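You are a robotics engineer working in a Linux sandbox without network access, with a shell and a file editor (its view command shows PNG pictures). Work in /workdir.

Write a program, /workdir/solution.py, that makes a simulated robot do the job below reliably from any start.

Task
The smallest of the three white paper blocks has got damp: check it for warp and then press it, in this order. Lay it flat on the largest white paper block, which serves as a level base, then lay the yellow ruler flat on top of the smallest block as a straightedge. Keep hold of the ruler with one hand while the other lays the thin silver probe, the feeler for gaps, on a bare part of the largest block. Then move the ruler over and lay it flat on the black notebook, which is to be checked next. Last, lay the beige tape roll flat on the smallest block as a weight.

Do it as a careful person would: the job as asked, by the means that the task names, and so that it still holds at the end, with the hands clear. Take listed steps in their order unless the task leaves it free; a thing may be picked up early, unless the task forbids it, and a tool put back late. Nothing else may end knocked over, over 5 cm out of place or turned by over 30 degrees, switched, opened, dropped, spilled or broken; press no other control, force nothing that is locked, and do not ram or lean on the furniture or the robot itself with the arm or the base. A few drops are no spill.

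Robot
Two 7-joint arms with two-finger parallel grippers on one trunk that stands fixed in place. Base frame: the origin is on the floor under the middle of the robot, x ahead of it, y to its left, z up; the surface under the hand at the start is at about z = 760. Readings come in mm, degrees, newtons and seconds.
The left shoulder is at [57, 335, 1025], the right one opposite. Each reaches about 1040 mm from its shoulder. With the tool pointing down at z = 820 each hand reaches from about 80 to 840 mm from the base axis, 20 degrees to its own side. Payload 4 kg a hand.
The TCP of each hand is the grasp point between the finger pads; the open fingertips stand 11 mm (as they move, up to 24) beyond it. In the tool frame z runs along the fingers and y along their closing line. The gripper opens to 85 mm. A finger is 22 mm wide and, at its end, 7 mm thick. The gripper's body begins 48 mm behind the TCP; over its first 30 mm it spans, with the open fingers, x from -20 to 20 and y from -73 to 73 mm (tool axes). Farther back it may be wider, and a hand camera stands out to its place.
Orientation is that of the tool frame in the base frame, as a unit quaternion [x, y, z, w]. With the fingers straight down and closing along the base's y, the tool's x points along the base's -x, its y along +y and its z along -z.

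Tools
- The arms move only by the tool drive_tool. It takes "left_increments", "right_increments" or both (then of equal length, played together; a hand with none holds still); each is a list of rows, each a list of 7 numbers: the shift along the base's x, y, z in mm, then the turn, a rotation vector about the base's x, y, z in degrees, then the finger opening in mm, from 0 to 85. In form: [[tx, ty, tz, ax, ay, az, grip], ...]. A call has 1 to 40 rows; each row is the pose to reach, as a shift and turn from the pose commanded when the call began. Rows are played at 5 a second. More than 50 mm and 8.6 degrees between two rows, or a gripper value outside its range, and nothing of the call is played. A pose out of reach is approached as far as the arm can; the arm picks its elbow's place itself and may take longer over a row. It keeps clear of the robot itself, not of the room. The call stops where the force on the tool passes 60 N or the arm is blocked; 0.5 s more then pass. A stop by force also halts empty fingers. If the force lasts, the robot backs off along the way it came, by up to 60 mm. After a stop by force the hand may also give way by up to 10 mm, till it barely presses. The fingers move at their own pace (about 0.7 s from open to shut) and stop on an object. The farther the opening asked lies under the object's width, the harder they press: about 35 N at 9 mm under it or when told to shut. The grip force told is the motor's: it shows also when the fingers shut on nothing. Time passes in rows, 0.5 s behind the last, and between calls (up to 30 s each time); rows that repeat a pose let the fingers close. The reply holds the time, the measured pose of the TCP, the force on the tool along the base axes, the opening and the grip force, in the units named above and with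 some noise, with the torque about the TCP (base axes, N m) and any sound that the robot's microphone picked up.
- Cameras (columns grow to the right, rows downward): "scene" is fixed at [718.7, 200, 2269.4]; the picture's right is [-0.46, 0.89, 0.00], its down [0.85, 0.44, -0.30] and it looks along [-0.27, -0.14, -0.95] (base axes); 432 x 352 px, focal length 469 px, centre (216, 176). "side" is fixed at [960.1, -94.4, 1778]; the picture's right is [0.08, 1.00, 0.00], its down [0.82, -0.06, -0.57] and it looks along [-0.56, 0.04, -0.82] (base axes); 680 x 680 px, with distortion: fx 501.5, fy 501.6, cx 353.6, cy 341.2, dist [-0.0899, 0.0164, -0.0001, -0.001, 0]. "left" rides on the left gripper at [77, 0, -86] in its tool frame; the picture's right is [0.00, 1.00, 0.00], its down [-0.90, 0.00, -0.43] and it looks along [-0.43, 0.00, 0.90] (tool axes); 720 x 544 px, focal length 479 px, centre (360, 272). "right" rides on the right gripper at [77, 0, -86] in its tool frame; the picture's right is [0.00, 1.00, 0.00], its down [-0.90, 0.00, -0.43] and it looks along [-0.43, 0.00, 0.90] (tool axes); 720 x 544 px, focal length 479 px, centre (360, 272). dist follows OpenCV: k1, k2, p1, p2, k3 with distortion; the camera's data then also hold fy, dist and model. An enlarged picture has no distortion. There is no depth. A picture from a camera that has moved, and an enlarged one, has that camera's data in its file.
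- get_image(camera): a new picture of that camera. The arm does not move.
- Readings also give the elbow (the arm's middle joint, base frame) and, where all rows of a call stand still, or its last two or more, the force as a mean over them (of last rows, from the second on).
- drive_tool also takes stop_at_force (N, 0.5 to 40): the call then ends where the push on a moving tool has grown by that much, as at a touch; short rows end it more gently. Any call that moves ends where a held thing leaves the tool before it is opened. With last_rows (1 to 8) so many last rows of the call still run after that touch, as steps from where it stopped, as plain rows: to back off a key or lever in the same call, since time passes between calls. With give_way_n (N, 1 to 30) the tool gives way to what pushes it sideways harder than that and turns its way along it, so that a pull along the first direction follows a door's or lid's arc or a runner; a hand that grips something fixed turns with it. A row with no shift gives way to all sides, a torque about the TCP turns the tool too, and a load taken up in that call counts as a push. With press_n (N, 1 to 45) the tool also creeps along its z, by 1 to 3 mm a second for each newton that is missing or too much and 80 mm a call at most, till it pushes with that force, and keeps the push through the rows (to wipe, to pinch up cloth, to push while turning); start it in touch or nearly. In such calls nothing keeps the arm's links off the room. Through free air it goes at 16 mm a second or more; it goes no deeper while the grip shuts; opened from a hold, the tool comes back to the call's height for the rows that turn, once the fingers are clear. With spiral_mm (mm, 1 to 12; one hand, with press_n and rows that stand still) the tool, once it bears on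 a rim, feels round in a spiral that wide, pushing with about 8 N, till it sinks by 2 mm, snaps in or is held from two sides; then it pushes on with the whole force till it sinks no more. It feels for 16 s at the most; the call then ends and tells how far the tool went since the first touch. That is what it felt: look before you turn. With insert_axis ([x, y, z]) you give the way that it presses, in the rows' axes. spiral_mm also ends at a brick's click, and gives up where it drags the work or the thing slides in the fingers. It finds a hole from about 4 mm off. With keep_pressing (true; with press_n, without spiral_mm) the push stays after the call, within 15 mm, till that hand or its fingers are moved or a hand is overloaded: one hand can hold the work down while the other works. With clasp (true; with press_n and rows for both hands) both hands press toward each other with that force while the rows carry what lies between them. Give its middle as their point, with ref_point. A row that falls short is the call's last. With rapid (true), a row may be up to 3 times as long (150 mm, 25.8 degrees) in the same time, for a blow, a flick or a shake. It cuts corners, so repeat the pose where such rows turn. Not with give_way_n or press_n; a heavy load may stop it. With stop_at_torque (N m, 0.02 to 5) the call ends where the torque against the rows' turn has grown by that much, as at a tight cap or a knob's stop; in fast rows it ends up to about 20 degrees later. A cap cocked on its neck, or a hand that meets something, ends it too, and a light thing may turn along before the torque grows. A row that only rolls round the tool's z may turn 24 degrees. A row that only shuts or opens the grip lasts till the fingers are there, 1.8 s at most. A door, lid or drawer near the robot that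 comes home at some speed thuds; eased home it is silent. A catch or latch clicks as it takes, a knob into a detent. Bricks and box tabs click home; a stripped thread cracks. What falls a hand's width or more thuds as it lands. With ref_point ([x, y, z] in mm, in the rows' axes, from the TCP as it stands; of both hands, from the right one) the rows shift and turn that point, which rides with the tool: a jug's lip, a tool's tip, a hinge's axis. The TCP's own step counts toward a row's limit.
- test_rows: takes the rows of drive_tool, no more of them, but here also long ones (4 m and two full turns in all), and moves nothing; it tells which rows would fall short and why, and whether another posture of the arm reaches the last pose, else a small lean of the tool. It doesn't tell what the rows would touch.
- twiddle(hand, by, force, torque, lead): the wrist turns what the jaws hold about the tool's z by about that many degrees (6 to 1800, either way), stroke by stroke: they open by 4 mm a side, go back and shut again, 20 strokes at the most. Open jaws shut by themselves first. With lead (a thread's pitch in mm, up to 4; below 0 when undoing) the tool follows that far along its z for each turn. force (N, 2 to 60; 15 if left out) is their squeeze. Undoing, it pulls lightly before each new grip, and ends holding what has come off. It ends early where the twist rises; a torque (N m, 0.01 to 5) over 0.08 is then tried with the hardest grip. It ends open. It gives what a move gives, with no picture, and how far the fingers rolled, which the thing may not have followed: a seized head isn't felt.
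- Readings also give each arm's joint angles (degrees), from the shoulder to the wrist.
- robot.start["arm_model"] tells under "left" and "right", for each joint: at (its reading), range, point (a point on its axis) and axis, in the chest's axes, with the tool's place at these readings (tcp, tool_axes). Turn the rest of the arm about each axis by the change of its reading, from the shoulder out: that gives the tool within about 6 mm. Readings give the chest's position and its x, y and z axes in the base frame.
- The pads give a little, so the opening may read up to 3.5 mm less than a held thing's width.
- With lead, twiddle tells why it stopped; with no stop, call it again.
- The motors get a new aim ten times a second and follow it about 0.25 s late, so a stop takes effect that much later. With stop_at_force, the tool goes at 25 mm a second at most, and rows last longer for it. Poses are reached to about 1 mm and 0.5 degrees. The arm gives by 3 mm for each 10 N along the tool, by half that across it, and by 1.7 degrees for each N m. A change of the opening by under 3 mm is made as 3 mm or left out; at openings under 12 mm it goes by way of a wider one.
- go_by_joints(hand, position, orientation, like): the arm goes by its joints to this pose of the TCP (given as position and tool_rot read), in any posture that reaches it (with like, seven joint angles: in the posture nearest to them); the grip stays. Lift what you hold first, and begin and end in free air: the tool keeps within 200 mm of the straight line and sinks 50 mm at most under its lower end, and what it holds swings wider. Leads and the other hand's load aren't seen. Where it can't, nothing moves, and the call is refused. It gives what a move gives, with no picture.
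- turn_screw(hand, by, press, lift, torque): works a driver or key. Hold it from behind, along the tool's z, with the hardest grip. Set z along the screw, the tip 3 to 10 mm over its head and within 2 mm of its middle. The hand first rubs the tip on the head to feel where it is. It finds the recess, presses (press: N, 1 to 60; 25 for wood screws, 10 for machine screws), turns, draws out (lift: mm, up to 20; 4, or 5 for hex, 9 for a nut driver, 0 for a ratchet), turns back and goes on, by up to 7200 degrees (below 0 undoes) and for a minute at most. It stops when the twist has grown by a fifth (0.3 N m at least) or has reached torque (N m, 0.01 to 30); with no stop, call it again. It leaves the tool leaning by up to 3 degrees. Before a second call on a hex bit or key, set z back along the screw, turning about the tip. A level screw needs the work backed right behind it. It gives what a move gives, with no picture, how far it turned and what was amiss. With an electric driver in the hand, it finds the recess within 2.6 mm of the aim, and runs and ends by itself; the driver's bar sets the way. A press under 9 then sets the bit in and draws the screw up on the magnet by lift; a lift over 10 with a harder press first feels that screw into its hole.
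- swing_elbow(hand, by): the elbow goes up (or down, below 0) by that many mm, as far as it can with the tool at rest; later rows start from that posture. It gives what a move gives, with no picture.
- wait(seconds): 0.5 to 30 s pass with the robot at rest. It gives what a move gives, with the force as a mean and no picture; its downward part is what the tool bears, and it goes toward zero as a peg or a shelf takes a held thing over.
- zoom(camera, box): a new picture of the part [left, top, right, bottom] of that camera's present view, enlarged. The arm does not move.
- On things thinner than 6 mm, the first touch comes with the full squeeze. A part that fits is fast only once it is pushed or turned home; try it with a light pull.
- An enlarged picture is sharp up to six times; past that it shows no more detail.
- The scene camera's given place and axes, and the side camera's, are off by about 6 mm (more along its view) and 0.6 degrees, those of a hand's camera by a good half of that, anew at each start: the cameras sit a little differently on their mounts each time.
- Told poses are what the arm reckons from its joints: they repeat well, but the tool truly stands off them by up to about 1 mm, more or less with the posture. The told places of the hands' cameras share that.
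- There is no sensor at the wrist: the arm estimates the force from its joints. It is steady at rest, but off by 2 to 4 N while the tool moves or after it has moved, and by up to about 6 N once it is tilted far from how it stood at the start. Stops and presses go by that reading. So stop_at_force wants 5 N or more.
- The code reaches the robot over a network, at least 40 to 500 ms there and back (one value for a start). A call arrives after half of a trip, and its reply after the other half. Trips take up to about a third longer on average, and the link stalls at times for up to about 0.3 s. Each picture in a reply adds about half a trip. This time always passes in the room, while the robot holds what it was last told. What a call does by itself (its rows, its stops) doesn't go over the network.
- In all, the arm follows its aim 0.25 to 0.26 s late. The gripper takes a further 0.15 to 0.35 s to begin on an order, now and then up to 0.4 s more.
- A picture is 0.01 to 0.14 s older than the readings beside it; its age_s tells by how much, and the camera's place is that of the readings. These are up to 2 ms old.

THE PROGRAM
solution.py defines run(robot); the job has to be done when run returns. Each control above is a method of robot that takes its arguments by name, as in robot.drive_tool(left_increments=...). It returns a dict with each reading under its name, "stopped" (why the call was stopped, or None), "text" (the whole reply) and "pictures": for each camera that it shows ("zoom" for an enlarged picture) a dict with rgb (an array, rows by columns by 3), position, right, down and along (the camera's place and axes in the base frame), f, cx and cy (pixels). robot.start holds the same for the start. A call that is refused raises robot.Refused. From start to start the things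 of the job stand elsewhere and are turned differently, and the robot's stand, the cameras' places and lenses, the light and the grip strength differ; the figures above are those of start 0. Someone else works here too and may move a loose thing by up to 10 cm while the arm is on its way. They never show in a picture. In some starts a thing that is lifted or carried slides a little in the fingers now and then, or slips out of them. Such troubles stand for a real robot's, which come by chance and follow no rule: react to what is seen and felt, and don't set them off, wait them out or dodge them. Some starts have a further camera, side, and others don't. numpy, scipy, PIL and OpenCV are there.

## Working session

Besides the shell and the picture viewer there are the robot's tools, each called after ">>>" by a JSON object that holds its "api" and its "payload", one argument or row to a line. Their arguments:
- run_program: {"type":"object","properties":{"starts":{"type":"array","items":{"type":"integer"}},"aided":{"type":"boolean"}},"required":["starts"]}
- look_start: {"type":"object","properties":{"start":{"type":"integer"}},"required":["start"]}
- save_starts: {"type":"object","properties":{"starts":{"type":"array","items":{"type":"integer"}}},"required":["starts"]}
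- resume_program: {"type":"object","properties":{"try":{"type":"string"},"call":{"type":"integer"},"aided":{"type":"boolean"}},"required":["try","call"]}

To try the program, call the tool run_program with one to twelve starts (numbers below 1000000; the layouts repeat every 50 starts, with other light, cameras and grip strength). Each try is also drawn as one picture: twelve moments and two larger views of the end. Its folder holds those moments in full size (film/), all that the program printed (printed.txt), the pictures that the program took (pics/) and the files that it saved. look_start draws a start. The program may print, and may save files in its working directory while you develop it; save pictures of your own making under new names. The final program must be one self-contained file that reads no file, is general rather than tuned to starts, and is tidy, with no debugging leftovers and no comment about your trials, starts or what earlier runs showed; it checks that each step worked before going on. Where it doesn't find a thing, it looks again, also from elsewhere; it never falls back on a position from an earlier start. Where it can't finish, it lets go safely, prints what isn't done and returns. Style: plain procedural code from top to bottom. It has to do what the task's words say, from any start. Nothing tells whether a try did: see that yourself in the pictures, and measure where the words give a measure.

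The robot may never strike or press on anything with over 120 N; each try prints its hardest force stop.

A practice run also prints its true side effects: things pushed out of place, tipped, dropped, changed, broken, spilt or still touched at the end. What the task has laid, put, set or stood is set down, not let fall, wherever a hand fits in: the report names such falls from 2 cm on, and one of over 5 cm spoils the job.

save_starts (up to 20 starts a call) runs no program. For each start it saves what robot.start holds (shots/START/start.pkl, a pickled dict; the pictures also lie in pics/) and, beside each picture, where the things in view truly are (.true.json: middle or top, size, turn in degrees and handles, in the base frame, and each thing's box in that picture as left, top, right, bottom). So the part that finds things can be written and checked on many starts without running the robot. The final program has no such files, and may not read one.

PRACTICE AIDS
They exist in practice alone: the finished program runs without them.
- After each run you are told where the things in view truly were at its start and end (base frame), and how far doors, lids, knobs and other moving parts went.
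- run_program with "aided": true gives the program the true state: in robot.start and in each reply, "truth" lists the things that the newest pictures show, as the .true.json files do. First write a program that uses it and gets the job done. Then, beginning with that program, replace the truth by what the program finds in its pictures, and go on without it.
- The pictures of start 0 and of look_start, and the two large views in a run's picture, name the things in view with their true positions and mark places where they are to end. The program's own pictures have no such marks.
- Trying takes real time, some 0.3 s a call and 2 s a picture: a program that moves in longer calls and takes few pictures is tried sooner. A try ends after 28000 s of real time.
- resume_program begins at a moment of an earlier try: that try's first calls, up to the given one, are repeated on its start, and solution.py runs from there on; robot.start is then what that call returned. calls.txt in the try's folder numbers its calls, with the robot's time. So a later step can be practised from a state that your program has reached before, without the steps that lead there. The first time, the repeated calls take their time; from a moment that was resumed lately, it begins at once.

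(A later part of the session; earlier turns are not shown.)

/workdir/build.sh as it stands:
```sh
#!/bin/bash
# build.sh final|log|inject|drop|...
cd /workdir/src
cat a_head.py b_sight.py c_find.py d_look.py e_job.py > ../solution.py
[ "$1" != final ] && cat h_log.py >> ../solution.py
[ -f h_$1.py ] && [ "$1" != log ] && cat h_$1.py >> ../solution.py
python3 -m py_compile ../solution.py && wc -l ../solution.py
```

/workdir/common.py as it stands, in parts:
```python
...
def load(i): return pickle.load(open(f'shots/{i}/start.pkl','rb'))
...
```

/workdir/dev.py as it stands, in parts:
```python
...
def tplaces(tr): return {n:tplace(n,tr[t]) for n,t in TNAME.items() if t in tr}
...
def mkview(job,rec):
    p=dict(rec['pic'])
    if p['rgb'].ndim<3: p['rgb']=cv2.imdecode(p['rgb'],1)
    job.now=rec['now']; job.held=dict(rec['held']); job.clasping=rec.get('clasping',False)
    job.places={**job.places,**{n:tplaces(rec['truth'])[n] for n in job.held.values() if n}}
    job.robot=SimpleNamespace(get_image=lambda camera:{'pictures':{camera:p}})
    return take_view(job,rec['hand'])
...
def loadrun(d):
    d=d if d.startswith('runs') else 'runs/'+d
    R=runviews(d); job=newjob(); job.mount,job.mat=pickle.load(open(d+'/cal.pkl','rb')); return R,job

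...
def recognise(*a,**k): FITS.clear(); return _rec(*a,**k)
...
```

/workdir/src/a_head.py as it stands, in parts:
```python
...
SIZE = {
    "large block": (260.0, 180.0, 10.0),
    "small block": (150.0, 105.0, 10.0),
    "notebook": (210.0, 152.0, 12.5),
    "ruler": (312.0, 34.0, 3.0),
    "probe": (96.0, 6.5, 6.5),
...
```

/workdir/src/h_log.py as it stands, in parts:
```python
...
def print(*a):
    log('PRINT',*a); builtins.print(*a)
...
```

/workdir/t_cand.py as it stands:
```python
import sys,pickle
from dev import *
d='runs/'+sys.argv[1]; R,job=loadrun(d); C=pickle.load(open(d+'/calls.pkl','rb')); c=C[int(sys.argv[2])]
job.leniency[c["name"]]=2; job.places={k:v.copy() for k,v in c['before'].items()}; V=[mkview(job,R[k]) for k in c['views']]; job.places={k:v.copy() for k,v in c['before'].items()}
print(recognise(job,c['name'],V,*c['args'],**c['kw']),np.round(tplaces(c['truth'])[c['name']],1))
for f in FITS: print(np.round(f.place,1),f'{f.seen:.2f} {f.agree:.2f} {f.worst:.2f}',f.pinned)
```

```bash
cd /workdir && cat src/e_job.py
```

```text
# -------------------------------------------------------- choosing the grips

def pinch(name, along, aside, opening, turn=0.0):
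    """A one-handed grip: its middle and yaw in the thing's axes, and the room that the fingers need."""
    fingers = np.vstack([patch(-12, 12, opening / 2, opening / 2 + 13), patch(-12, 12, -opening / 2 - 13, -opening / 2)])
    middle = to_base(np.array([0.0, 0.0, turn]), [along, aside])
    return SimpleNamespace(middle=middle, turn=turn, opening=opening, cost=0.0,
                           fingers=to_base(np.array([*middle, turn]), fingers))


def grips_on(name):
    """All the ways to take a thing, each with a cost for being off balance or a tight fit."""
    length, width, _ = SIZE[name]
    grips = []
    if name == "small block":
        for turn, half in ((0.0, length / 2), (90.0, width / 2)):
            for aside in (0.0, -12.0, 12.0):
                grip = SimpleNamespace(middle=aside * heading(turn + 90), turn=turn, half=half, cost=abs(aside) / 4)
                fingers = np.vstack([patch(half + 4, half + 26, -12, 12), patch(-half - 26, -half - 4, -12, 12)])
                grip.fingers = to_base(np.array([*grip.middle, turn]), fingers)
                grips.append(grip)
    elif name == "tape":
        for turn in np.arange(0.0, 360.0, 20.0):
            grips.append(pinch(name, 0.0, (width - TAPE_WALL) / 2, TAPE_WALL + 18.0, turn))
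    else:
        ample = 9.0 if name == "probe" else 6.0
        ends = np.arange(60.0, length / 2 - 12.0, 20.0)
        for along in (0.0, -12.0, 12.0, -24.0, 24.0, *ends, *-ends):
            off_balance = abs(along) / 8 if abs(along) < END_GRIP else 27.0 + abs(along) / 40
            for play, aside in ((ample, 0.0), (5.0, 0.0), (4.0, 0.0), (4.0, -1.5), (4.0, 1.5)):
                grips.append(pinch(name, along, aside, width + 2 * play))
                grips[-1].cost = off_balance + (ample - play) / 2 + abs(aside) / 2
    return grips


def pinch_pose(hand, place, grip, z):
    point = to_base(place, grip.middle)
    return at_height(point, z + tip_length(grip.opening)), easy_yaw(hand, point, place[2] + grip.turn), 0.0


def clasp_poses(middle, line, half, z):
    """Both shut hands leaning in on a block, their tips half its span from its middle and at height z."""
    poses = {}
    for hand, side in SIDE.items():
        yaw, lean = line - 90.0, -side * CLASP_LEAN
        inner, outer = attitude(yaw, lean).apply([[0.0, -7.0 * side, 24.0], [0.0, 7.0 * side, 24.0]])
        poses[hand] = (at_height(middle + side * half * heading(line) - inner[:2], z - outer[2]), yaw, lean)
    return poses


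def clasp_line(place, grip):
    """The direction from the right hand to the left one."""
    return 105.0 + wrap(place[2] + grip.turn - 105.0, 180.0)


def grip_merit(job, hand, name, place, grip, room):
    """Room for the fingers less the grip's cost; under zero the grip is a last resort."""
    free = clearance(room, to_base(place, grip.fingers))
    cost = grip.cost
    if name == "small block":
        line = clasp_line(place, grip)
        poses = clasp_poses(to_base(place, grip.middle), line, grip.half + 12.0, place[3])
        if not 45.0 < line < 150.0 or not all(in_reach(side, pose) for side, pose in poses.items()):
            return -np.inf
        cost += abs(line - 100.0) / 15
    else:
        pose = pinch_pose(hand, place, grip, HOVER)
        if not in_reach(hand, pose):
            return -np.inf
        if name == "tape":
            cost += abs(wrap(bearing(pose[0][:2] - place[:2]) + 130.0)) / 30
    return 20.0 + min(free, 8.0) - cost if free >= 1.0 else 3.0 * (free - 1.0) - cost / 2


def best_grip(job, hand, name, place, room):
    grips = grips_on(name)
    merits = [grip_merit(job, hand, name, place, grip, room) for grip in grips]
    return max(merits), grips[int(np.argmax(merits))]


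def slide_free(job, hand, name, room):
    """Press a thing that is hemmed in with the shut fingertips, and slide it to where it can be taken."""
    place = job.places[name]
    length, width, _ = SIZE[name]
    body = to_base(place, patch(-length / 2, length / 2, -width / 2, width / 2, step=6.0))
    least = min(2.0, clearance(room, body) - 1.0)
    choices = []
    for way in heading(place[2] + np.arange(0.0, 360.0, 30.0)).T:
        for distance in (8.0, 16.0, 24.0, 36.0, 48.0, 64.0):
            shifted = place + [*(distance * way), 0.0, 0.0]
            if clearance(room, body + distance * way) < least or clearance(job.mat, to_base(shifted, patch(-15, 15, -15, 15))) == 0:
                break
            choices.append((best_grip(job, hand, name, shifted, room)[0] - distance / 10, *(distance * way)))
    if not choices or max(choices)[0] < 0.0:
        return False
    shift = np.array(max(choices)[1:])
    job.grip[hand] = 0.0
    above = (at_height(place[:2], HOVER + tip_length(0.0)), easy_yaw(hand, place, place[2] + 90.0), 0.0)
    if travel(job, {hand: above}) and still_there(job, name, hand):
        if -7.0 < touch_down(job, hand, top_of(job, name)) - top_of(job, name) < 10.0:
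            shares = [0.0, 0.0, 0.0, *np.linspace(0.0, 1.0, int(np.linalg.norm(shift) / 4) + 2)]
            drive(job, {hand: [[*(share * shift), 0, 0, 0, 0, 0] for share in shares]}, press_n=8.0)
            job.places[name] = place + [*shift, 0.0, 0.0]
        move(job, {hand: at_level(job, hand, HOVER)}, step=15.0)
    return True


def choose_grip(job, hand, name):
    """The best grip on a thing, after sliding it clear of its neighbours if need be."""
    for slides_left in (2, 1, 0):
        room = room_around(job, name, job.places[name][3])
        merit, grip = best_grip(job, hand, name, job.places[name], room)
        if merit > 0.0 or name == "tape" or not slides_left or not slide_free(job, hand, name, room):
            break
        find(job, hand, name)
    if merit == -np.inf:
        raise RuntimeError(f"the {name} is out of reach")
    return grip


# ------------------------------------------------------ carrying in one hand

def shut_on(job, hand, name, surface):
    """Shut the fingers on a thing; on a thin one with their tips bearing lightly on the surface beside it."""
    level = surface + {"tape": 4.0, "probe": -1.0, "ruler": -3.0}[name]
    drive(job, {hand: [[0, 0, level + tip_length(grip_width(name)) - position(job, hand)[2], 0, 0, 0, job.grip[hand]]]})
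    set_grip(job, hand, max(0.0, grip_width(name) - 12.0))
    take_load(job, hand, name)
    seat = job.seat[hand]
    seat[3] = surface - tip_height(job, hand)
    if name == "tape":
        seat[:2] = 0.0, np.sign(seat[1]) * (SIZE[name][1] - TAPE_WALL) / 2
    else:
        seat[1:3] = 0.0, 180.0 * np.round(seat[2] / 180.0)


def try_pinch(job, hand, name, grip):
    """Come down round a thing, feel for the surface, see that it is between the fingers, and lift it."""
    job.grip[hand] = grip.opening
    if not (travel(job, {hand: pinch_pose(hand, job.places[name], grip, HOVER)}) and still_there(job, name, hand)):
        return False
    place = job.places[name]
    if not move(job, {hand: pinch_pose(hand, place, grip, max(CARRY, top_of(job, name) + 15.0))}, step=15.0):
        return False
    surface = touch_down(job, hand, place[3])
    if surface > place[3] + 2.5:
        print(f"The fingers met something beside the {name}.")
        note_snag(job, name, grip)
        return False
    if not still_there(job, name, hand):
        return False
    shut_on(job, hand, name, surface)
    if holds(job, hand):
        move(job, {hand: at_level(job, hand, carry_level(job, hand))}, step=8.0)
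    return holds(job, hand) == name


def pick_up(job, hand, name):
    """Take a thing in one hand. It is sought anew after a fall or a miss, and after two misses its neighbours too."""
    for misses in range(TRIES):
        for other in RESTS_ON[name]:
            if misses % 3 == 2 and depth_in(job, job.places[name][:2], other) > -STRAY:
                locate(job, hand, other)
        if misses or job.leniency[name]:
            find(job, hand, name)
        if try_pinch(job, hand, name, choose_grip(job, hand, name)):
            return
        job.grip[hand] = max(job.grip[hand], grip_width(name) + 8.0)
        move(job, {hand: at_level(job, hand, max(HOVER, tip_height(job, hand)))}, step=15.0)
    raise RuntimeError(f"the {name} could not be picked up")


def carry_pose(job, hand, point, yaw, lean=0.0):
    """The pose that carries the middle of the hand's load over a point."""
    seat = job.seat[hand]
    tips = at_height(point - to_base(np.array([0.0, 0.0, yaw]), seat[:2]), carry_level(job, hand))
    return tips - attitude(yaw, lean).apply([0.0, 0.0, tip_length(gap(job, hand))]), yaw, lean


def set_down(job, hand):
    """Lower the load, if there is one, on to whatever is under it, and let go."""
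    if holds(job, hand):
        touch_down(job, hand, TABLE)
        holds(job, hand)
        let_go(job, hand)


def held_by_end(job, hand):
    return abs(job.seat[hand][0]) > END_GRIP


def lower_on(job, hand, base):
    """Lower the load till it rests on the base. A ruler held by its end would tip unfelt, so that goes by height."""
    expected = top_of(job, base) - job.seat[hand][3]
    if held_by_end(job, hand):
        return move(job, {hand: at_level(job, hand, expected)}, step=3.0, stop_at_force=15.0)
    sag = 22.0 if job.held[hand] == "tape" else 5.0
    return -5.0 < touch_down(job, hand, expected) - expected < sag


def lay_on(job, hand, base, plan):
    """Carry the load to where plan says on the base and lower it till it rests, keeping the grip.

    False if either hand lost its load on the way, or if this one had to set it down to go and look for the base.
    """
    name, loads = job.held[hand], list(job.held.values())
    for _ in range(3):
        arrived = travel(job, {hand: plan(job)})
        if [holds(job, other) for other in SIDE] != loads:
            return False
        if still_there(job, base, hand):
            rests = arrived and travel(job, {hand: plan(job)}) and lower_on(job, hand, base)
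            if [holds(job, other) for other in SIDE] != loads:
                return False
            if rests and still_there(job, base, hand):
                return True
        print(f"The {base} is not under the {name} as it should be.")
        if not (base == "notebook" and find_under_load(job, hand, base)):
            break
    set_down(job, hand)
    park(job, "right" if hand == "left" else "left")
    if base == "small block":
        locate(job, hand, "large block")
    find(job, hand, base)
    return False


# ---------------------------------------------------------- where things go

def probe_spot(job, way):
    return job.places["large block"][:2] + (SIZE["large block"][0] / 2 - 32.0) * heading(way)


def small_block_goal(job, grip):
    """Place for the small block: square on the large one, at the end that leaves the other to the right hand."""
    large = job.places["large block"]
    axis = 80.0 + wrap(large[2] - 80.0, 180.0)
    if not in_reach("right", (at_height(probe_spot(job, axis + 180.0), CARRY), 0.0, 0.0)):
        axis += 180.0
    line = 92.0 + wrap(axis - 92.0, 90.0)
    lengthwise = abs(wrap(line - grip.turn - axis, 180.0)) < 45.0
    return np.array([*(large[:2] + (40.0 if lengthwise else 50.0) * heading(axis)), line - grip.turn])


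def bare_end(job):
    """The direction from the small block to the roomier end of the large one."""
    large = job.places["large block"]
    return large[2] + (180.0 if to_thing(large, job.places["small block"][:2])[0] > 0.0 else 0.0)


def ruler_on_block(job):
    """Across the small block, far enough from the probe's spot to leave room for the other hand."""
    way, middle = bare_end(job), job.places["small block"][:2]
    point = middle - np.clip(142.0 - np.linalg.norm(middle - probe_spot(job, way)), 6.0, 25.0) * heading(way)
    return carry_pose(job, "left", point, easy_yaw("left", point, way + 90.0))


def probe_on_block(job):
    """Across the large block's bare end, with the right hand leaning away from the left one."""
    way = bare_end(job)
    point = probe_spot(job, way)
    yaw = easy_yaw("right", point, way + 90.0)
    point = point - NEEDLE / 2 * heading(yaw + job.seat["right"][2])
    poses = [carry_pose(job, "right", point, yaw, lean * np.sign(wrap(yaw - way))) for lean in (10.0, 5.0, 0.0)]
    return next((pose for pose in poses if in_reach("right", pose)), poses[-1])


def ruler_on_notebook(job):
    """Along the notebook, off its spiral, and with the ends clear of the things around it."""
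    notebook = job.places["notebook"]
    room = room_around(job, "notebook", top_of(job, "notebook"))
    length, width, _ = SIZE["ruler"]
    body = patch(-length / 2, length / 2, -width / 2, width / 2)
    choices = []
    for turn in (0.0, -10.0, 10.0, -20.0, 20.0):
        for along in (0.0, -12.0, 12.0, -24.0, 24.0):
            place = np.array([*to_base(notebook, [along, 0.0]), notebook[2] + turn])
            choices.append((min(clearance(room, to_base(place, body)), 15.0) - abs(turn) / 4 - abs(along) / 4, *place))
    point, yaw = np.array(max(choices)[1:3]), max(choices)[3]
    return carry_pose(job, "left", point, easy_yaw("left", point, yaw))


def tape_on_block(job):
    point = job.places["small block"][:2]
    return carry_pose(job, "right", point, easy_yaw("right", point, job.yaw["right"], 360.0))


# --------------------------------------------------- carrying in both hands

def clasp_move(job, shift, turn=0.0, step=10.0, settle=2):
    """Shift and turn the small block, which the hands press between them."""
    count = int(np.clip(np.ceil(max(np.linalg.norm(shift) / step, abs(turn) / 2.5)), 1, 40 - settle))
    shares = [0.5 - 0.5 * np.cos(np.pi * min(1.0, (row + 1) / count)) for row in range(count + settle)]
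    rows = [[*(share * np.asarray(shift)), 0.0, 0.0, share * turn, 0.0] for share in shares]
    middle = (position(job, "left") - position(job, "right")) / 2
    drive(job, {"left": rows, "right": rows}, clasp=True, press_n=CLASP_FORCE, ref_point=middle.tolist())


def unclasp(job):
    """Set the small block down if it is still held, ease both hands off sideways and lift them."""
    if holds(job, "right"):
        place = job.places["small block"]
        clasp_move(job, [0.0, 0.0, support_under(job, "small block", place) - place[3]], step=3.0)
        drop_load(job, "right")
    way = heading(bearing(position(job, "left") - position(job, "right")))
    steps = ((4, 0), (8, 0), (12, 1), (16, 2), (20, 4), (24, 7))
    drive(job, {hand: [[*(side * out * way), up, 0, 0, 0, 0] for out, up in steps] for hand, side in SIDE.items()})
    move(job, {hand: at_level(job, hand, HOVER) for hand in SIDE}, step=15.0)


def try_clasp(job, grip):
    """Bring the shut hands down on two sides of the small block, press it between them and lift it."""
    job.grip.update(left=0.0, right=0.0)
    place = job.places["small block"]
    if not travel(job, clasp_poses(to_base(place, grip.middle), clasp_line(place, grip), grip.half + 5.0, HOVER)):
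        return False
    if not still_there(job, "small block", "left", "right"):
        return False
    place = job.places["small block"]
    middle, line = to_base(place, grip.middle), clasp_line(place, grip)
    move(job, clasp_poses(middle, line, grip.half + 4.0, place[3] + 28.0), step=15.0)
    beside = clasp_poses(middle, line, grip.half + 4.0, place[3] + 1.5)
    for _ in range(3):
        if move(job, beside, step=3.0, stop_at_force=7.0):
            break
    if any(position(job, hand)[2] > pose[0][2] + 2.0 for hand, pose in beside.items()):
        print("A hand met something beside the small block.")
        note_snag(job, "small block", grip)
        return False
    if not still_there(job, "small block", "left", "right"):
        return False
    job.clasp_span = 2 * grip.half
    clasp_move(job, np.zeros(3), settle=14)
    take_load(job, "right", "small block")
    if holds(job, "right"):
        clasp_move(job, [0.0, 0.0, CLASP_CARRY - job.places["small block"][3]], step=4.0)
    if not holds(job, "right"):
        unclasp(job)
    return job.held["right"] is not None


def carry_to_large_block(job, grip):
    """Bring the clasped block over its place, and see that the large block is still under it."""
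    seen = False
    for _ in range(2 * TRIES):
        goal, place = small_block_goal(job, grip), job.places["small block"]
        shift, turn = goal[:2] - place[:2], wrap(goal[2] - place[2], 180.0)
        if np.linalg.norm(shift) > 4.0 or abs(turn) > 2.5:
            clasp_move(job, at_height(shift, 0.0), turn)
            seen = seen and np.linalg.norm(shift) < 20.0
        elif seen:
            return
        else:
            seen = still_there(job, "large block", "left", "right")
            if not seen and not find_under_load(job, "right", "large block"):
                return
        if not holds(job, "right"):
            return


# ---------------------------------------------------------------- the steps

def small_block_is_laid(job, bare=0.0):
    """Whether it lies wholly on the large block, and leaves so long an end of that bare."""
    corners = to_base(job.places["small block"], footprint("small block"))
    along = to_thing(job.places["large block"], corners)[:, 0]
    return (depth_in(job, corners, "large block").min() > 1.0
            and SIZE["large block"][0] / 2 - min(along.max(), -along.min()) > bare)


def probe_is_laid(job):
    points = to_base(job.places["probe"], patch(-SIZE["probe"][0] / 2, SIZE["probe"][0] / 2 + NEEDLE, 0.0, 0.0))
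    return depth_in(job, points, "large block").min() > 0.0 and depth_in(job, points, "small block").max() < -6.0


def ruler_is_laid(job):
    return np.linalg.norm(job.places["ruler"][:2] - job.places["notebook"][:2]) < 45.0


def tape_is_laid(job):
    return np.linalg.norm(job.places["tape"][:2] - job.places["small block"][:2]) < 20.0


def lay_small_block(job):
    """The block is wider than a gripper opens, so both hands carry it between them."""
    for _ in range(TRIES):
        if small_block_is_laid(job, bare=75.0):
            return
        grip = choose_grip(job, "right", "small block")
        clasped = try_clasp(job, grip)
        if clasped:
            carry_to_large_block(job, grip)
            unclasp(job)
        travel(job, {hand: at_level(job, hand, HOVER) for hand in SIDE})
        park(job, "left")
        if clasped:
            locate(job, "right", "large block", "small block")
        else:
            find(job, "right", "small block")
    raise RuntimeError("the small block could not be laid on the large one")


def hold_ruler_on_block(job, regrip):
    """Lay the ruler on the small block and keep it pressed there.

    A ruler that may sit askew in the fingers is let lie flat first, and one held by its end is left to be taken anew.
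    """
    if not lay_on(job, "left", "small block", ruler_on_block):
        return False
    if held_by_end(job, "left"):
        let_go(job, "left")
        return False
    if regrip:
        drop_load(job, "left")
        set_grip(job, "left", grip_width("ruler") + 8.0)
        surface = touch_down(job, "left", top_of(job, "small block"))
        shut_on(job, "left", "ruler", surface)
    drive(job, {"left": [[0, 0, -3.0, 0, 0, 0, job.grip["left"]]]})
    return holds(job, "left") == "ruler"


def release_probe(job):
    """Let the probe go and see where it lies. Silver on white is faint, so a second look may be needed."""
    let_go(job, "right", CARRY + 6.0)
    if not still_there(job, "probe", "right"):
        job.leniency["probe"] += 1
        move(job, {"right": at_level(job, "right", HOVER)}, step=15.0)
        if not still_there(job, "probe", "right"):
            return False
    return probe_is_laid(job)


def check_for_warp(job):
    """Hold the ruler on the small block with the left hand while the right one lays the probe."""
    ruler_picks = 0
    for _ in range(TRIES):
        if not holds(job, "right"):
            park(job, "left")
            pick_up(job, "right", "probe")
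        park(job, "right")
        if not holds(job, "left"):
            pick_up(job, "left", "ruler")
            ruler_picks += 1
        if not (holds(job, "right") and hold_ruler_on_block(job, regrip=ruler_picks > 1)):
            continue
        if holds(job, "right") and lay_on(job, "right", "large block", probe_on_block) and holds(job, "left"):
            laid = release_probe(job) and holds(job, "left")
            park(job, "right")
            if laid:
                return
        elif not holds(job, "right"):
            park(job, "right")
    raise RuntimeError("the probe could not be laid while the ruler was held")


def move_onto(job, hand, name, base, plan, is_laid):
    """Lay a thing on a base, let go, and see that it lies there."""
    for _ in range(TRIES):
        if not holds(job, hand):
            pick_up(job, hand, name)
        if not lay_on(job, hand, base, plan):
            continue
        let_go(job, hand)
        locate(job, hand, base, name)
        if is_laid(job):
            park(job, hand)
            return
    raise RuntimeError(f"the {name} could not be laid on the {base}")


def give_up(job):
    """Set down whatever is held where it is, and take the hands away."""
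    if holds(job, "right") == "small block":
        unclasp(job)
    for hand in SIDE:
        set_down(job, hand)
    for hand in SIDE:
        park(job, hand)


def run(robot):
    job = SimpleNamespace(
        robot=robot, now=robot.start, places={}, hunch={}, leniency=dict.fromkeys(SIZE, 0), seat={}, clasp_span=0.0,
        clutter=np.ones(grid(MAP_BOX, 1.0).shape[:2], np.uint8), mat=None, snags=[],
        mount={hand: np.zeros(6) for hand in SIDE}, grip=dict.fromkeys(SIDE, OPEN),
        yaw=dict.fromkeys(SIDE, 0.0), held=dict.fromkeys(SIDE))
    steps = ["lay the small block on the large one", "hold the ruler on it and lay the probe",
             "lay the ruler on the notebook", "lay the tape on the small block"]
    done = 0
    try:
        for hand in SIDE:
            if job.now[hand + "_joint angles"][6] < 0.0:
                unwind(job, hand)
        views = survey(job, list(SIDE))
        outline_desk(job, views)
        calibrate(job, views)
        missing = [name for name in SIZE if not recognise(job, name, views)]
        update_map(job, views)
        for name in missing:
            hand = "left" if job.hunch[name][1] > 0.0 else "right"
            find(job, hand, name)
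            park(job, hand)

        for _ in range(3):
            done = 0
            lay_small_block(job)
            done = 1
            check_for_warp(job)
            done = 2
            move_onto(job, "left", "ruler", "notebook", ruler_on_notebook, ruler_is_laid)
            locate(job, "right", "large block", "small block", "probe")
            if small_block_is_laid(job) and probe_is_laid(job):
                break
        else:
            raise RuntimeError("the small block or the probe does not stay on the large block")
        done = 3
        move_onto(job, "right", "tape", "small block", tape_on_block, tape_is_laid)
        print("Done.")
    except (RuntimeError, robot.Refused) as reason:
        print(f"Stopped: {reason}. Not done: {'; '.join(steps[done:])}.")
        give_up(job)
```

```bash
cd /workdir && cat src/h_log.py src/h_slip.py src/h_drop.py summ.py; export OMP_NUM_THREADS=1; timeout 300 python3 t_cand.py 021_start120 17 2>&1 | tail -30
```

```text
# ======== development harness ========
import pickle, sys, time, builtins, traceback
DEV={'truth':{}, 'n':0, 'views':[], 'calls':[], 'last':{}}
TNAME={'large block':'large paper block','small block':'postcard block','notebook':'notebook','ruler':'ruler','probe':'stirring probe','tape':'masking tape'}
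_log=open('log.txt','w')
def log(*a):
    builtins.print(*a,file=_log,flush=True)
def print(*a):
    log('PRINT',*a); builtins.print(*a)
def tplace(name,t):
    yaw=t['yaw']+(90 if name=='notebook' else 0); c=np.array(t['centre'][:2],float)
    if name=='probe': c=c-22*heading(yaw)
    return np.array([*c,yaw,t['centre'][2]-{'large block':5,'small block':5,'notebook':6,'ruler':1.4,'probe':3.6,'tape':12.4}[name]])
def _truth(r):
    for t in r.get('truth') or []:
        if t['name'] in TNAME.values():
            o=DEV['truth'].get(t['name'])
            if o and (np.linalg.norm(np.array(o['centre'])-t['centre'])>1.5 or abs(o['tilt']-t['tilt'])>1 or abs(wrap(o['yaw']-t['yaw']))>1.5):
                log('        >>',t['name'],t['centre'],t['yaw'],'tilt',t['tilt'])
            DEV['truth'][t['name']]=t
_drive=drive
def drive(job,rows,**o):
    s=_drive(job,rows,**o); r=job.now; DEV['n']+=1
    who=[f.name for f in traceback.extract_stack()[:-1] if f.name not in('move','travel','drive','w')][-1]
    log(f"    {DEV['n']} t{r['time']} {who}",*[f"|{h[0]} {r[h+'_position']} y{job.yaw[h]:.0f} F{r[h+'_contact_force']} g{r[h+'_finger_gap']}" +f" j{r[h+'_joint angles'][6]:.0f}" for h in rows],
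        (s or '').replace('the force on the tool changed by as much as was asked','touch').split('; the commanded')[0], *[l for l in r['text'].splitlines() if any(k in l for k in ('short','sound','heard','thud'))])
    _truth(r); return s
_take=take_view
def take_view(job,hand):
    g=job.robot.get_image; box={}
    class P:
        def get_image(self,**k): box['r']=g(**k); return box['r']
    rb=job.robot; job.robot=P()
    try: v=_take(job,hand)
    finally: job.robot=rb
    DEV['n']+=1; _truth(box['r']); p=box['r']['pictures'][hand]
    who=[f.name for f in traceback.extract_stack()[:-1] if f.name not in('w','<listcomp>')][-3:]
    rec=dict(hand=hand,pic={k:(cv2.imencode('.png',np.asarray(x))[1] if k=='rgb' else x) for k,x in p.items()},now={k:x for k,x in job.now.items() if k not in('pictures','truth','text')},
             held=dict(job.held),truth=dict(DEV['truth']),who=who,places={k:x.copy() for k,x in job.places.items()},subject=DEV.get('subject'),mount=job.mount[hand].copy())
    v.index=len(DEV['views']); DEV['views'].append(rec); log('    view',v.index,hand,who[-1],DEV.get('subject'))
    return v
_fp=fit_place; FITS=[]
def fit_place(*a):
    f=_fp(*a); FITS.append(f); return f
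def _fitinfo(job,n,views,fn):
    f=max(FITS,key=lambda fit: fit.agree ** 2 * min(fit.seen, 0.8)) if FITS else None; FITS.clear()
    return '' if f is None else f'seen {f.seen:.2f} agree {f.agree:.2f} worst {f.worst:.2f} pin {int(f.pinned)} at {np.round(f.place).tolist()}'
DEV['fit']=_fitinfo
def _wrap(fn):
    f=globals()[fn]
    def w(job,*a,**k):
        names=[x for x in a if isinstance(x,str) and x in SIZE]
        if names: DEV['subject']=names[0]
        quiet=fn in('confirm','recognise','choose_grip','still_there')
        if not quiet: log(fn,*[x for x in a if isinstance(x,str)])
        if fn in('confirm','recognise'): FITS.clear()
        before={n:p.copy() for n,p in job.places.items()}; t0=time.process_time(); r=f(job,*a,**k)
        if fn in('confirm','recognise','recognise_all'):
            for n in (names or SIZE):
                t=DEV['truth'].get(TNAME[n]); p=job.places.get(n)
                e=None if t is None or p is None else p-tplace(n,t)
                if e is not None: e[2]=0 if n=='tape' else wrap(e[2],360 if n=='probe' else 180)
                log('  ',fn,n,bool(r) if names else n in r,None if p is None else np.round(p,1).tolist(),'ERR',None if e is None else np.round(e,1).tolist(),f'cpu {time.process_time()-t0:.1f}',DEV['fit'](job,n,a[1],fn))
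            DEV['calls'].append(dict(fn=fn,name=names[0],views=[v.index for v in a[1]],before=before,ok=r,args=a[2:],kw=k,truth=dict(DEV['truth'])))
        elif fn=='calibrate': pickle.dump((job.mount,job.mat),open('cal.pkl','wb')); log('   mounts',np.round(job.mount['left'],1),np.round(job.mount['right'],1),f'cpu {time.process_time()-t0:.1f}')
        elif fn=='choose_grip':
            log('   grip',names[0],'mid',np.round(r.middle,1),'turn',r.turn,'open',getattr(r,'opening',None),'free',round(float(clearance(room_around(job,names[0],job.places[names[0]][3]),to_base(job.places[names[0]],r.fingers))),1))
        elif fn in('try_pinch','try_clasp','lay_on','slide_free'): log('  ->',fn,r)
        return r
    globals()[fn]=w
for _f in 'survey calibrate find find_under_load unwind locate still_there confirm recognise choose_grip slide_free try_pinch pick_up lay_on try_clasp move_onto give_up'.split(): _wrap(_f)
_run=run
def run(robot):
    _truth(robot.start); DEV['t0']=dict(DEV['truth'])
    try: _run(robot)
    finally:
        pickle.dump(DEV['views'],open('views.pkl','wb')); pickle.dump(DEV['calls'],open('calls.pkl','wb'))

# ---- test: whole job, with loads lost on purpose at random points of their ways
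_travel=travel; _left={'ruler':2,'probe':2,'tape':2,'ruler2':3}; _rng=[]
def travel(job,goals):
    if not _rng: _rng.append(np.random.default_rng(int(abs(DEV['t0']['ruler']['centre'][1])*7+job.now['time']*1000)+SEED))
    rng=_rng[0]; hand=list(goals)[0]; name=job.held[hand]
    key='ruler2' if name=='ruler' and 'move_onto' in [f.name for f in traceback.extract_stack()] else name
    if len(goals)==1 and _left.get(key,0)>0 and np.linalg.norm(goals[hand][0][:2]-position(job,hand)[:2])>60 and rng.random()<0.75:
        _left[key]-=1; s=rng.uniform(0.1,0.9); p,y,l=goals[hand]
        a=at_level(job,hand,carry_level(job,hand))
        if _travel(job,{hand:(a[0]*(1-s)+p*s,a[1]*(1-s)+y*s,a[2]*(1-s)+l*s)}):
            g=job.grip[hand]; set_grip(job,hand,grip_width(name)+10.0); set_grip(job,hand,g); holds(job,hand)
            take_view(job,hand); t=DEV['truth'][TNAME[name]]; log('PRINT DROP',key,round(s,2),t['centre'],t['yaw'],'tilt',t['tilt'])
        return False
    return _travel(job,goals)
SEED=0

# ---- test: lose the ruler at random points of its usual ways and pick it up again
def check_for_warp(job):
    rng=np.random.default_rng(int(abs(DEV['t0']['ruler']['centre'][1])*7+job.now['time']*10))
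    park(job,'right'); pick_up(job,'left','ruler'); home=carry_pose(job,'left',job.places['ruler'][:2],job.yaw['left'])
    for k in range(8):
        a=ruler_on_block(job); b=ruler_on_notebook(job) if k%2 else home; s=rng.uniform(0.08,0.8)
        travel(job,{'left':(a[0]*(1-s)+b[0]*s,a[1]*(1-s)+b[1]*s,0.0)})
        if holds(job,'left'):
            set_grip(job,'left',42.0); set_grip(job,'left',22.0); holds(job,'left')
        take_view(job,'left'); t=DEV['truth']['ruler']; t0=job.now['time']; n0=DEV['n']
        before={n:np.array(x['centre']) for n,x in DEV['truth'].items()}
        try: pick_up(job,'left','ruler')
        finally:
            log('PRINT DROP',k,t['centre'],t['yaw'],'tilt',t['tilt'],f"took {job.now['time']-t0:.0f}s",'seat',np.round(job.seat['left'],1),'err',np.round((job.places['ruler']-tplace('ruler',DEV['truth']['ruler']))[:2]),
                {n:np.round(np.array(x['centre'])-before[n]).tolist() for n,x in DEV['truth'].items() if n!='ruler' and n in before and np.linalg.norm(np.array(x['centre'])-before[n])>2})
    raise RuntimeError('end of test')
import sys,glob,re,os
# summ.py '<glob>' [maxlines]: notable lines only
ds=sorted(glob.glob('runs/'+sys.argv[1])); mx=int(sys.argv[2]) if len(sys.argv)>2 else 12
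for d in ds:
    if not os.path.exists(d+'/log.txt'): print('==',d,'no log'); continue
    L=open(d+'/log.txt').read().splitlines(); print('==',d,len(L)); n=0
    for i,l in enumerate(L):
        bad=any(k in l for k in ('PRINT',' False','slide_free','give_up','short','sound','thud')) or ('stopped' in l and not l.rstrip().endswith('touch'))
        if l.strip().startswith('->') and 'slide' not in l or 'left the tool' in l: bad=False
        m=re.search(r'free (-?[\d.]+)',l)
        if m and float(m.group(1))<4: bad=True
        m=re.search(r'ERR \[(.*?)\]',l)
        if m:
            e=[abs(float(x)) for x in m.group(1).split(',')]
            if max(e[:2])>float(os.environ.get('TOL',5)) or e[2]>3 or e[3]>3: bad=True
        if bad and 'PRINT Done' not in l:
            n+=1
            if n<=mx: print('  ',i+1,re.sub(r' cpu [\d.]+| pin \d|\.0\b','',l.strip())[:170])
    if n>mx: print('   ...',n-mx,'more')
True [ 430.   184.  -179.   768.6]
[435.2 183.5   1.  766. ] 1.00 0.94 0.01 False
[395.4 182.8   1.  766. ] 0.87 0.94 0.00 False
[372.9 182.5   1.  766. ] 0.80 0.94 0.00 False
[352.9 182.1   1.  766. ] 0.74 0.94 0.00 False
[332.9 181.7   1.  766. ] 0.68 0.93 0.00 False
[312.9 181.4   1.  766. ] 0.62 0.93 0.00 False
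[460.4 184.    1.  766. ] 1.00 0.84 0.00 False
[480.4 184.3   1.  766. ] 1.00 0.78 0.00 False
```

```bash
cd /workdir && cat t_conf.py; echo ------; cat t_cand.py; echo -----; cat dev.py
```

```text
import sys
from dev import *
from multiprocessing import Pool
from collections import defaultdict
cv2.setNumThreads(1)
def err(n,p,t):
    e=p-t; e[2]=0 if n=='tape' else wrap(e[2],360 if n=='probe' else 180); return np.round(e[:3],1)
def cases(d):
    R,job=loadrun(d)
    for c in pickle.load(open(d+'/calls.pkl','rb')):
        if c['fn']!='confirm': continue
        n=c['name']; r=R[c['views'][-1]]; T=tplaces(r['truth'])
        if n not in T or np.linalg.norm((c['before'][n]-T[n])[:2])>8: continue
        job.places={k:x.copy() for k,x in T.items()}
        V=[mkview(job,R[i]) for i in c['views']]
        for k in job.places:
            if k not in job.held.values(): job.places[k][3]=support_under(job,k,job.places[k])
        z=V[0].origin[2]-job.places[n][3]
        yield (n,r['who'][-2] if r['who'][-1]=='still_there' else 'locate','lo' if z<(122 if n!='tape' else 135) else 'hi' ,str(r['held'][r['hand']] or r['held']['right'] if 'carry' in r['who'][-2] else r['held'][r['hand']]),int(job.places[n][3])),job,V,n,c
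def one(d):
    rng=np.random.default_rng(0); out=[]
    for key,job,V,n,c in cases(d):
        t=job.places[n].copy()
        job.places[n]=t+[*rng.normal(0,1.5,2),rng.normal(0,0.6),0]; ok=confirm(job,n,V,least_seen=0.45*bool(c['kw'])); f=job.fits[0]; neg=[]
        for a in np.arange(0,360,45):
            job.places[n]=t+[*(rng.uniform(30,90)*heading(t[2]+a+rng.normal(0,4))),rng.normal(0,1.5),0]; ok2=confirm(job,n,V,least_seen=0.45*bool(c['kw'])); neg.append((ok2,job.fits[0].agree,job.fits[0].seen))
        job.places[n]=t
        out.append((key,d[5:],c['views'],ok,f.seen,f.agree,err(n,f.place,t),neg))
    return out
if __name__=='__main__':
    with Pool(2) as p: O=sum(p.map(one,sorted(glob.glob('runs/'+sys.argv[1]))),[])
    K=defaultdict(list)
    for o in O: K[o[0]].append(o)
    for k in sorted(K):
        L=K[k]; neg=sum((o[7] for o in L),[]); E=np.abs([o[6] for o in L])
        print(' '.join(map(str,k)).ljust(52),f"pass {sum(o[3] for o in L)}/{len(L)} seen>={min(o[4] for o in L):.2f} agree",np.round(sorted(o[5] for o in L)[:3],2),f"err {E[:,:2].max():.1f} {E[:,2].max():.1f} | false {sum(x[0] for x in neg)}/{len(neg)} a90 {np.percentile([x[1] for x in neg],90):.2f}",[(o[1][-7:],o[2][0]) for o in L if not o[3]][:4] or '')
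------
import sys,pickle
from dev import *
d='runs/'+sys.argv[1]; R,job=loadrun(d); C=pickle.load(open(d+'/calls.pkl','rb')); c=C[int(sys.argv[2])]
job.leniency[c["name"]]=2; job.places={k:v.copy() for k,v in c['before'].items()}; V=[mkview(job,R[k]) for k in c['views']]; job.places={k:v.copy() for k,v in c['before'].items()}
print(recognise(job,c['name'],V,*c['args'],**c['kw']),np.round(tplaces(c['truth'])[c['name']],1))
for f in FITS: print(np.round(f.place,1),f'{f.seen:.2f} {f.agree:.2f} {f.worst:.2f}',f.pinned)
-----
import pickle,glob,os,numpy as np,cv2,time
from types import SimpleNamespace
G={}
exec(''.join(open('src/'+f).read() for f in ('a_head.py','b_sight.py','c_find.py')),G)
globals().update({k:v for k,v in G.items() if not k.startswith('__')})
TNAME={'large block':'large paper block','small block':'postcard block','notebook':'notebook','ruler':'ruler','probe':'stirring probe','tape':'masking tape'}
def tplace(name,t):
    yaw=t['yaw']+(90 if name=='notebook' else 0); c=np.array(t['centre'][:2],float)
    if name=='probe': c=c-22*heading(yaw)
    return np.array([*c,yaw,t['centre'][2]-{'large block':5,'small block':5,'notebook':6,'ruler':1.4,'probe':3.4,'tape':12.4}[name]])
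def tplaces(tr): return {n:tplace(n,tr[t]) for n,t in TNAME.items() if t in tr}
def newjob(): return SimpleNamespace(places={},hunch={},leniency=dict.fromkeys(SIZE,0),mount={h:np.zeros(6) for h in SIDE},held=dict.fromkeys(SIDE),clasping=False,snags=[],clutter=np.ones(grid(MAP_BOX,1.0).shape[:2],np.uint8),mat=None)
def mkview(job,rec):
    p=dict(rec['pic'])
    if p['rgb'].ndim<3: p['rgb']=cv2.imdecode(p['rgb'],1)
    job.now=rec['now']; job.held=dict(rec['held']); job.clasping=rec.get('clasping',False)
    job.places={**job.places,**{n:tplaces(rec['truth'])[n] for n in job.held.values() if n}}
    job.robot=SimpleNamespace(get_image=lambda camera:{'pictures':{camera:p}})
    return take_view(job,rec['hand'])
def shot(i):
    from common import load,truth
    s=load(i); return [dict(hand=h,pic=s['pictures'][h],now=s,held=dict.fromkeys(SIDE),truth=truth(i)) for h in SIDE]
def runviews(d): return pickle.load(open(d+'/views.pkl','rb'))
def draw(view,name,fit,k,size=360,like=True):
    """crop round a fit: picture with rim marks, and the likeness"""
    e=fit.edges[k]; pts,nr=rim(name); P=project(view,at_height(to_base(fit.place,pts),fit.place[3]+outline_height(name)))
    lo=np.clip(P.min(0)-25,0,[719,543]); hi=np.clip(P.max(0)+25,0,[720,544]); c=(lo+hi)/2; h=max((hi-lo).max()/2,30); s=size/(2*h)
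    M=np.array([[s,0,size/2-s*c[0]],[0,s,size/2-s*c[1]]])
    im=cv2.warpAffine(view.rgb,M,(size,size)).astype(np.uint8); L=cv2.warpAffine(view.likeness[name.split()[-1]],M,(size,size)); L=cv2.cvtColor(cv2.normalize(L,None,0,255,cv2.NORM_MINMAX).astype(np.uint8),cv2.COLOR_GRAY2RGB)
    for p,n,sh,a in zip(P,project(view,at_height(to_base(fit.place,pts+nr*3*h/150*(view.origin[2]-760)/450),fit.place[3]+outline_height(name))),fit.S[k],fit.A[k]):
        q=(M@[*n,1]).astype(int).tolist(); cv2.circle(im,q,1,(0,255,0) if a>0.5 else (255,0,0) if sh else (0,0,255),-1)
    return np.hstack([im,L]) if like else im
def grid_out(ims,cols,out='v/s.png'):
    ims=list(ims)
    while len(ims)%cols: ims.append(np.zeros_like(ims[0]))
    cv2.imwrite(out,np.vstack([np.hstack(ims[i:i+cols]) for i in range(0,len(ims),cols)])[...,::-1])
def loadrun(d):
    d=d if d.startswith('runs') else 'runs/'+d
    R=runviews(d); job=newjob(); job.mount,job.mat=pickle.load(open(d+'/cal.pkl','rb')); return R,job

_fit=G['fit_place']; FITS=[]
def fit_place(job,name,views,*a):
    f=_fit(job,name,views,*a); sl=SLACK.get(name,1.6); f.edges=[find_edges(job,v,name,f.place,sl+2.5) for v in views]
    f.S=np.array([e.shown for e in f.edges]); f.A=np.array([e.found&(np.abs(e.offset-np.clip(np.median(np.r_[e.offset[e.found],0]),-1.8,1.8))<sl) for e in f.edges]); f.score=0; f.swell=0
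    FITS.append(f); job.fits=FITS; return f
G['fit_place']=fit_place
_rec=G['recognise']; _con=G['confirm']
def recognise(*a,**k): FITS.clear(); return _rec(*a,**k)
def confirm(*a,**k): FITS.clear(); return _con(*a,**k)
```

```bash
cd /workdir && ./build.sh slip
```

```text
1449 ../solution.py
```

```bash
cd /workdir && cat > t_key.py <<'EOF'
import sys,pickle
from dev import *
cv2.setNumThreads(1)
out=[]
for d in sorted(sum((glob.glob('runs/'+g) for g in sys.argv[1:]),[])):
    if not os.path.exists(d+'/calls.pkl'): continue
    R,job=loadrun(d); C=pickle.load(open(d+'/calls.pkl','rb'))
    for i,c in enumerate(C):
        if c['fn']!='recognise' or (not c['args'] and not c['kw']): continue
        T=tplaces(c['truth'])
        if c['name'] not in T: continue
        job.leniency=dict.fromkeys(SIZE,0); job.places={k:v.copy() for k,v in c['before'].items()}; V=[mkview(job,R[k]) for k in c['views']]; job.places={k:v.copy() for k,v in c['before'].items()}
        recognise(job,c['name'],V,*c['args'],**c['kw'])
        out.append((d,i,c['name'],c['kw'],[(float(np.linalg.norm((f.place-T[c['name']])[:2])),f.seen,f.agree,f.worst,f.pinned) for f in FITS]))
    pickle.dump(out,open('v/key.pkl','wb'))
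print(len(out))
EOF
export OMP_NUM_THREADS=1; (timeout 3000 python3 t_key.py '01[5-9]_*' '02[01]_*' > v/key.log 2>&1 &) ; sleep 2; echo started
```

```text
started
```

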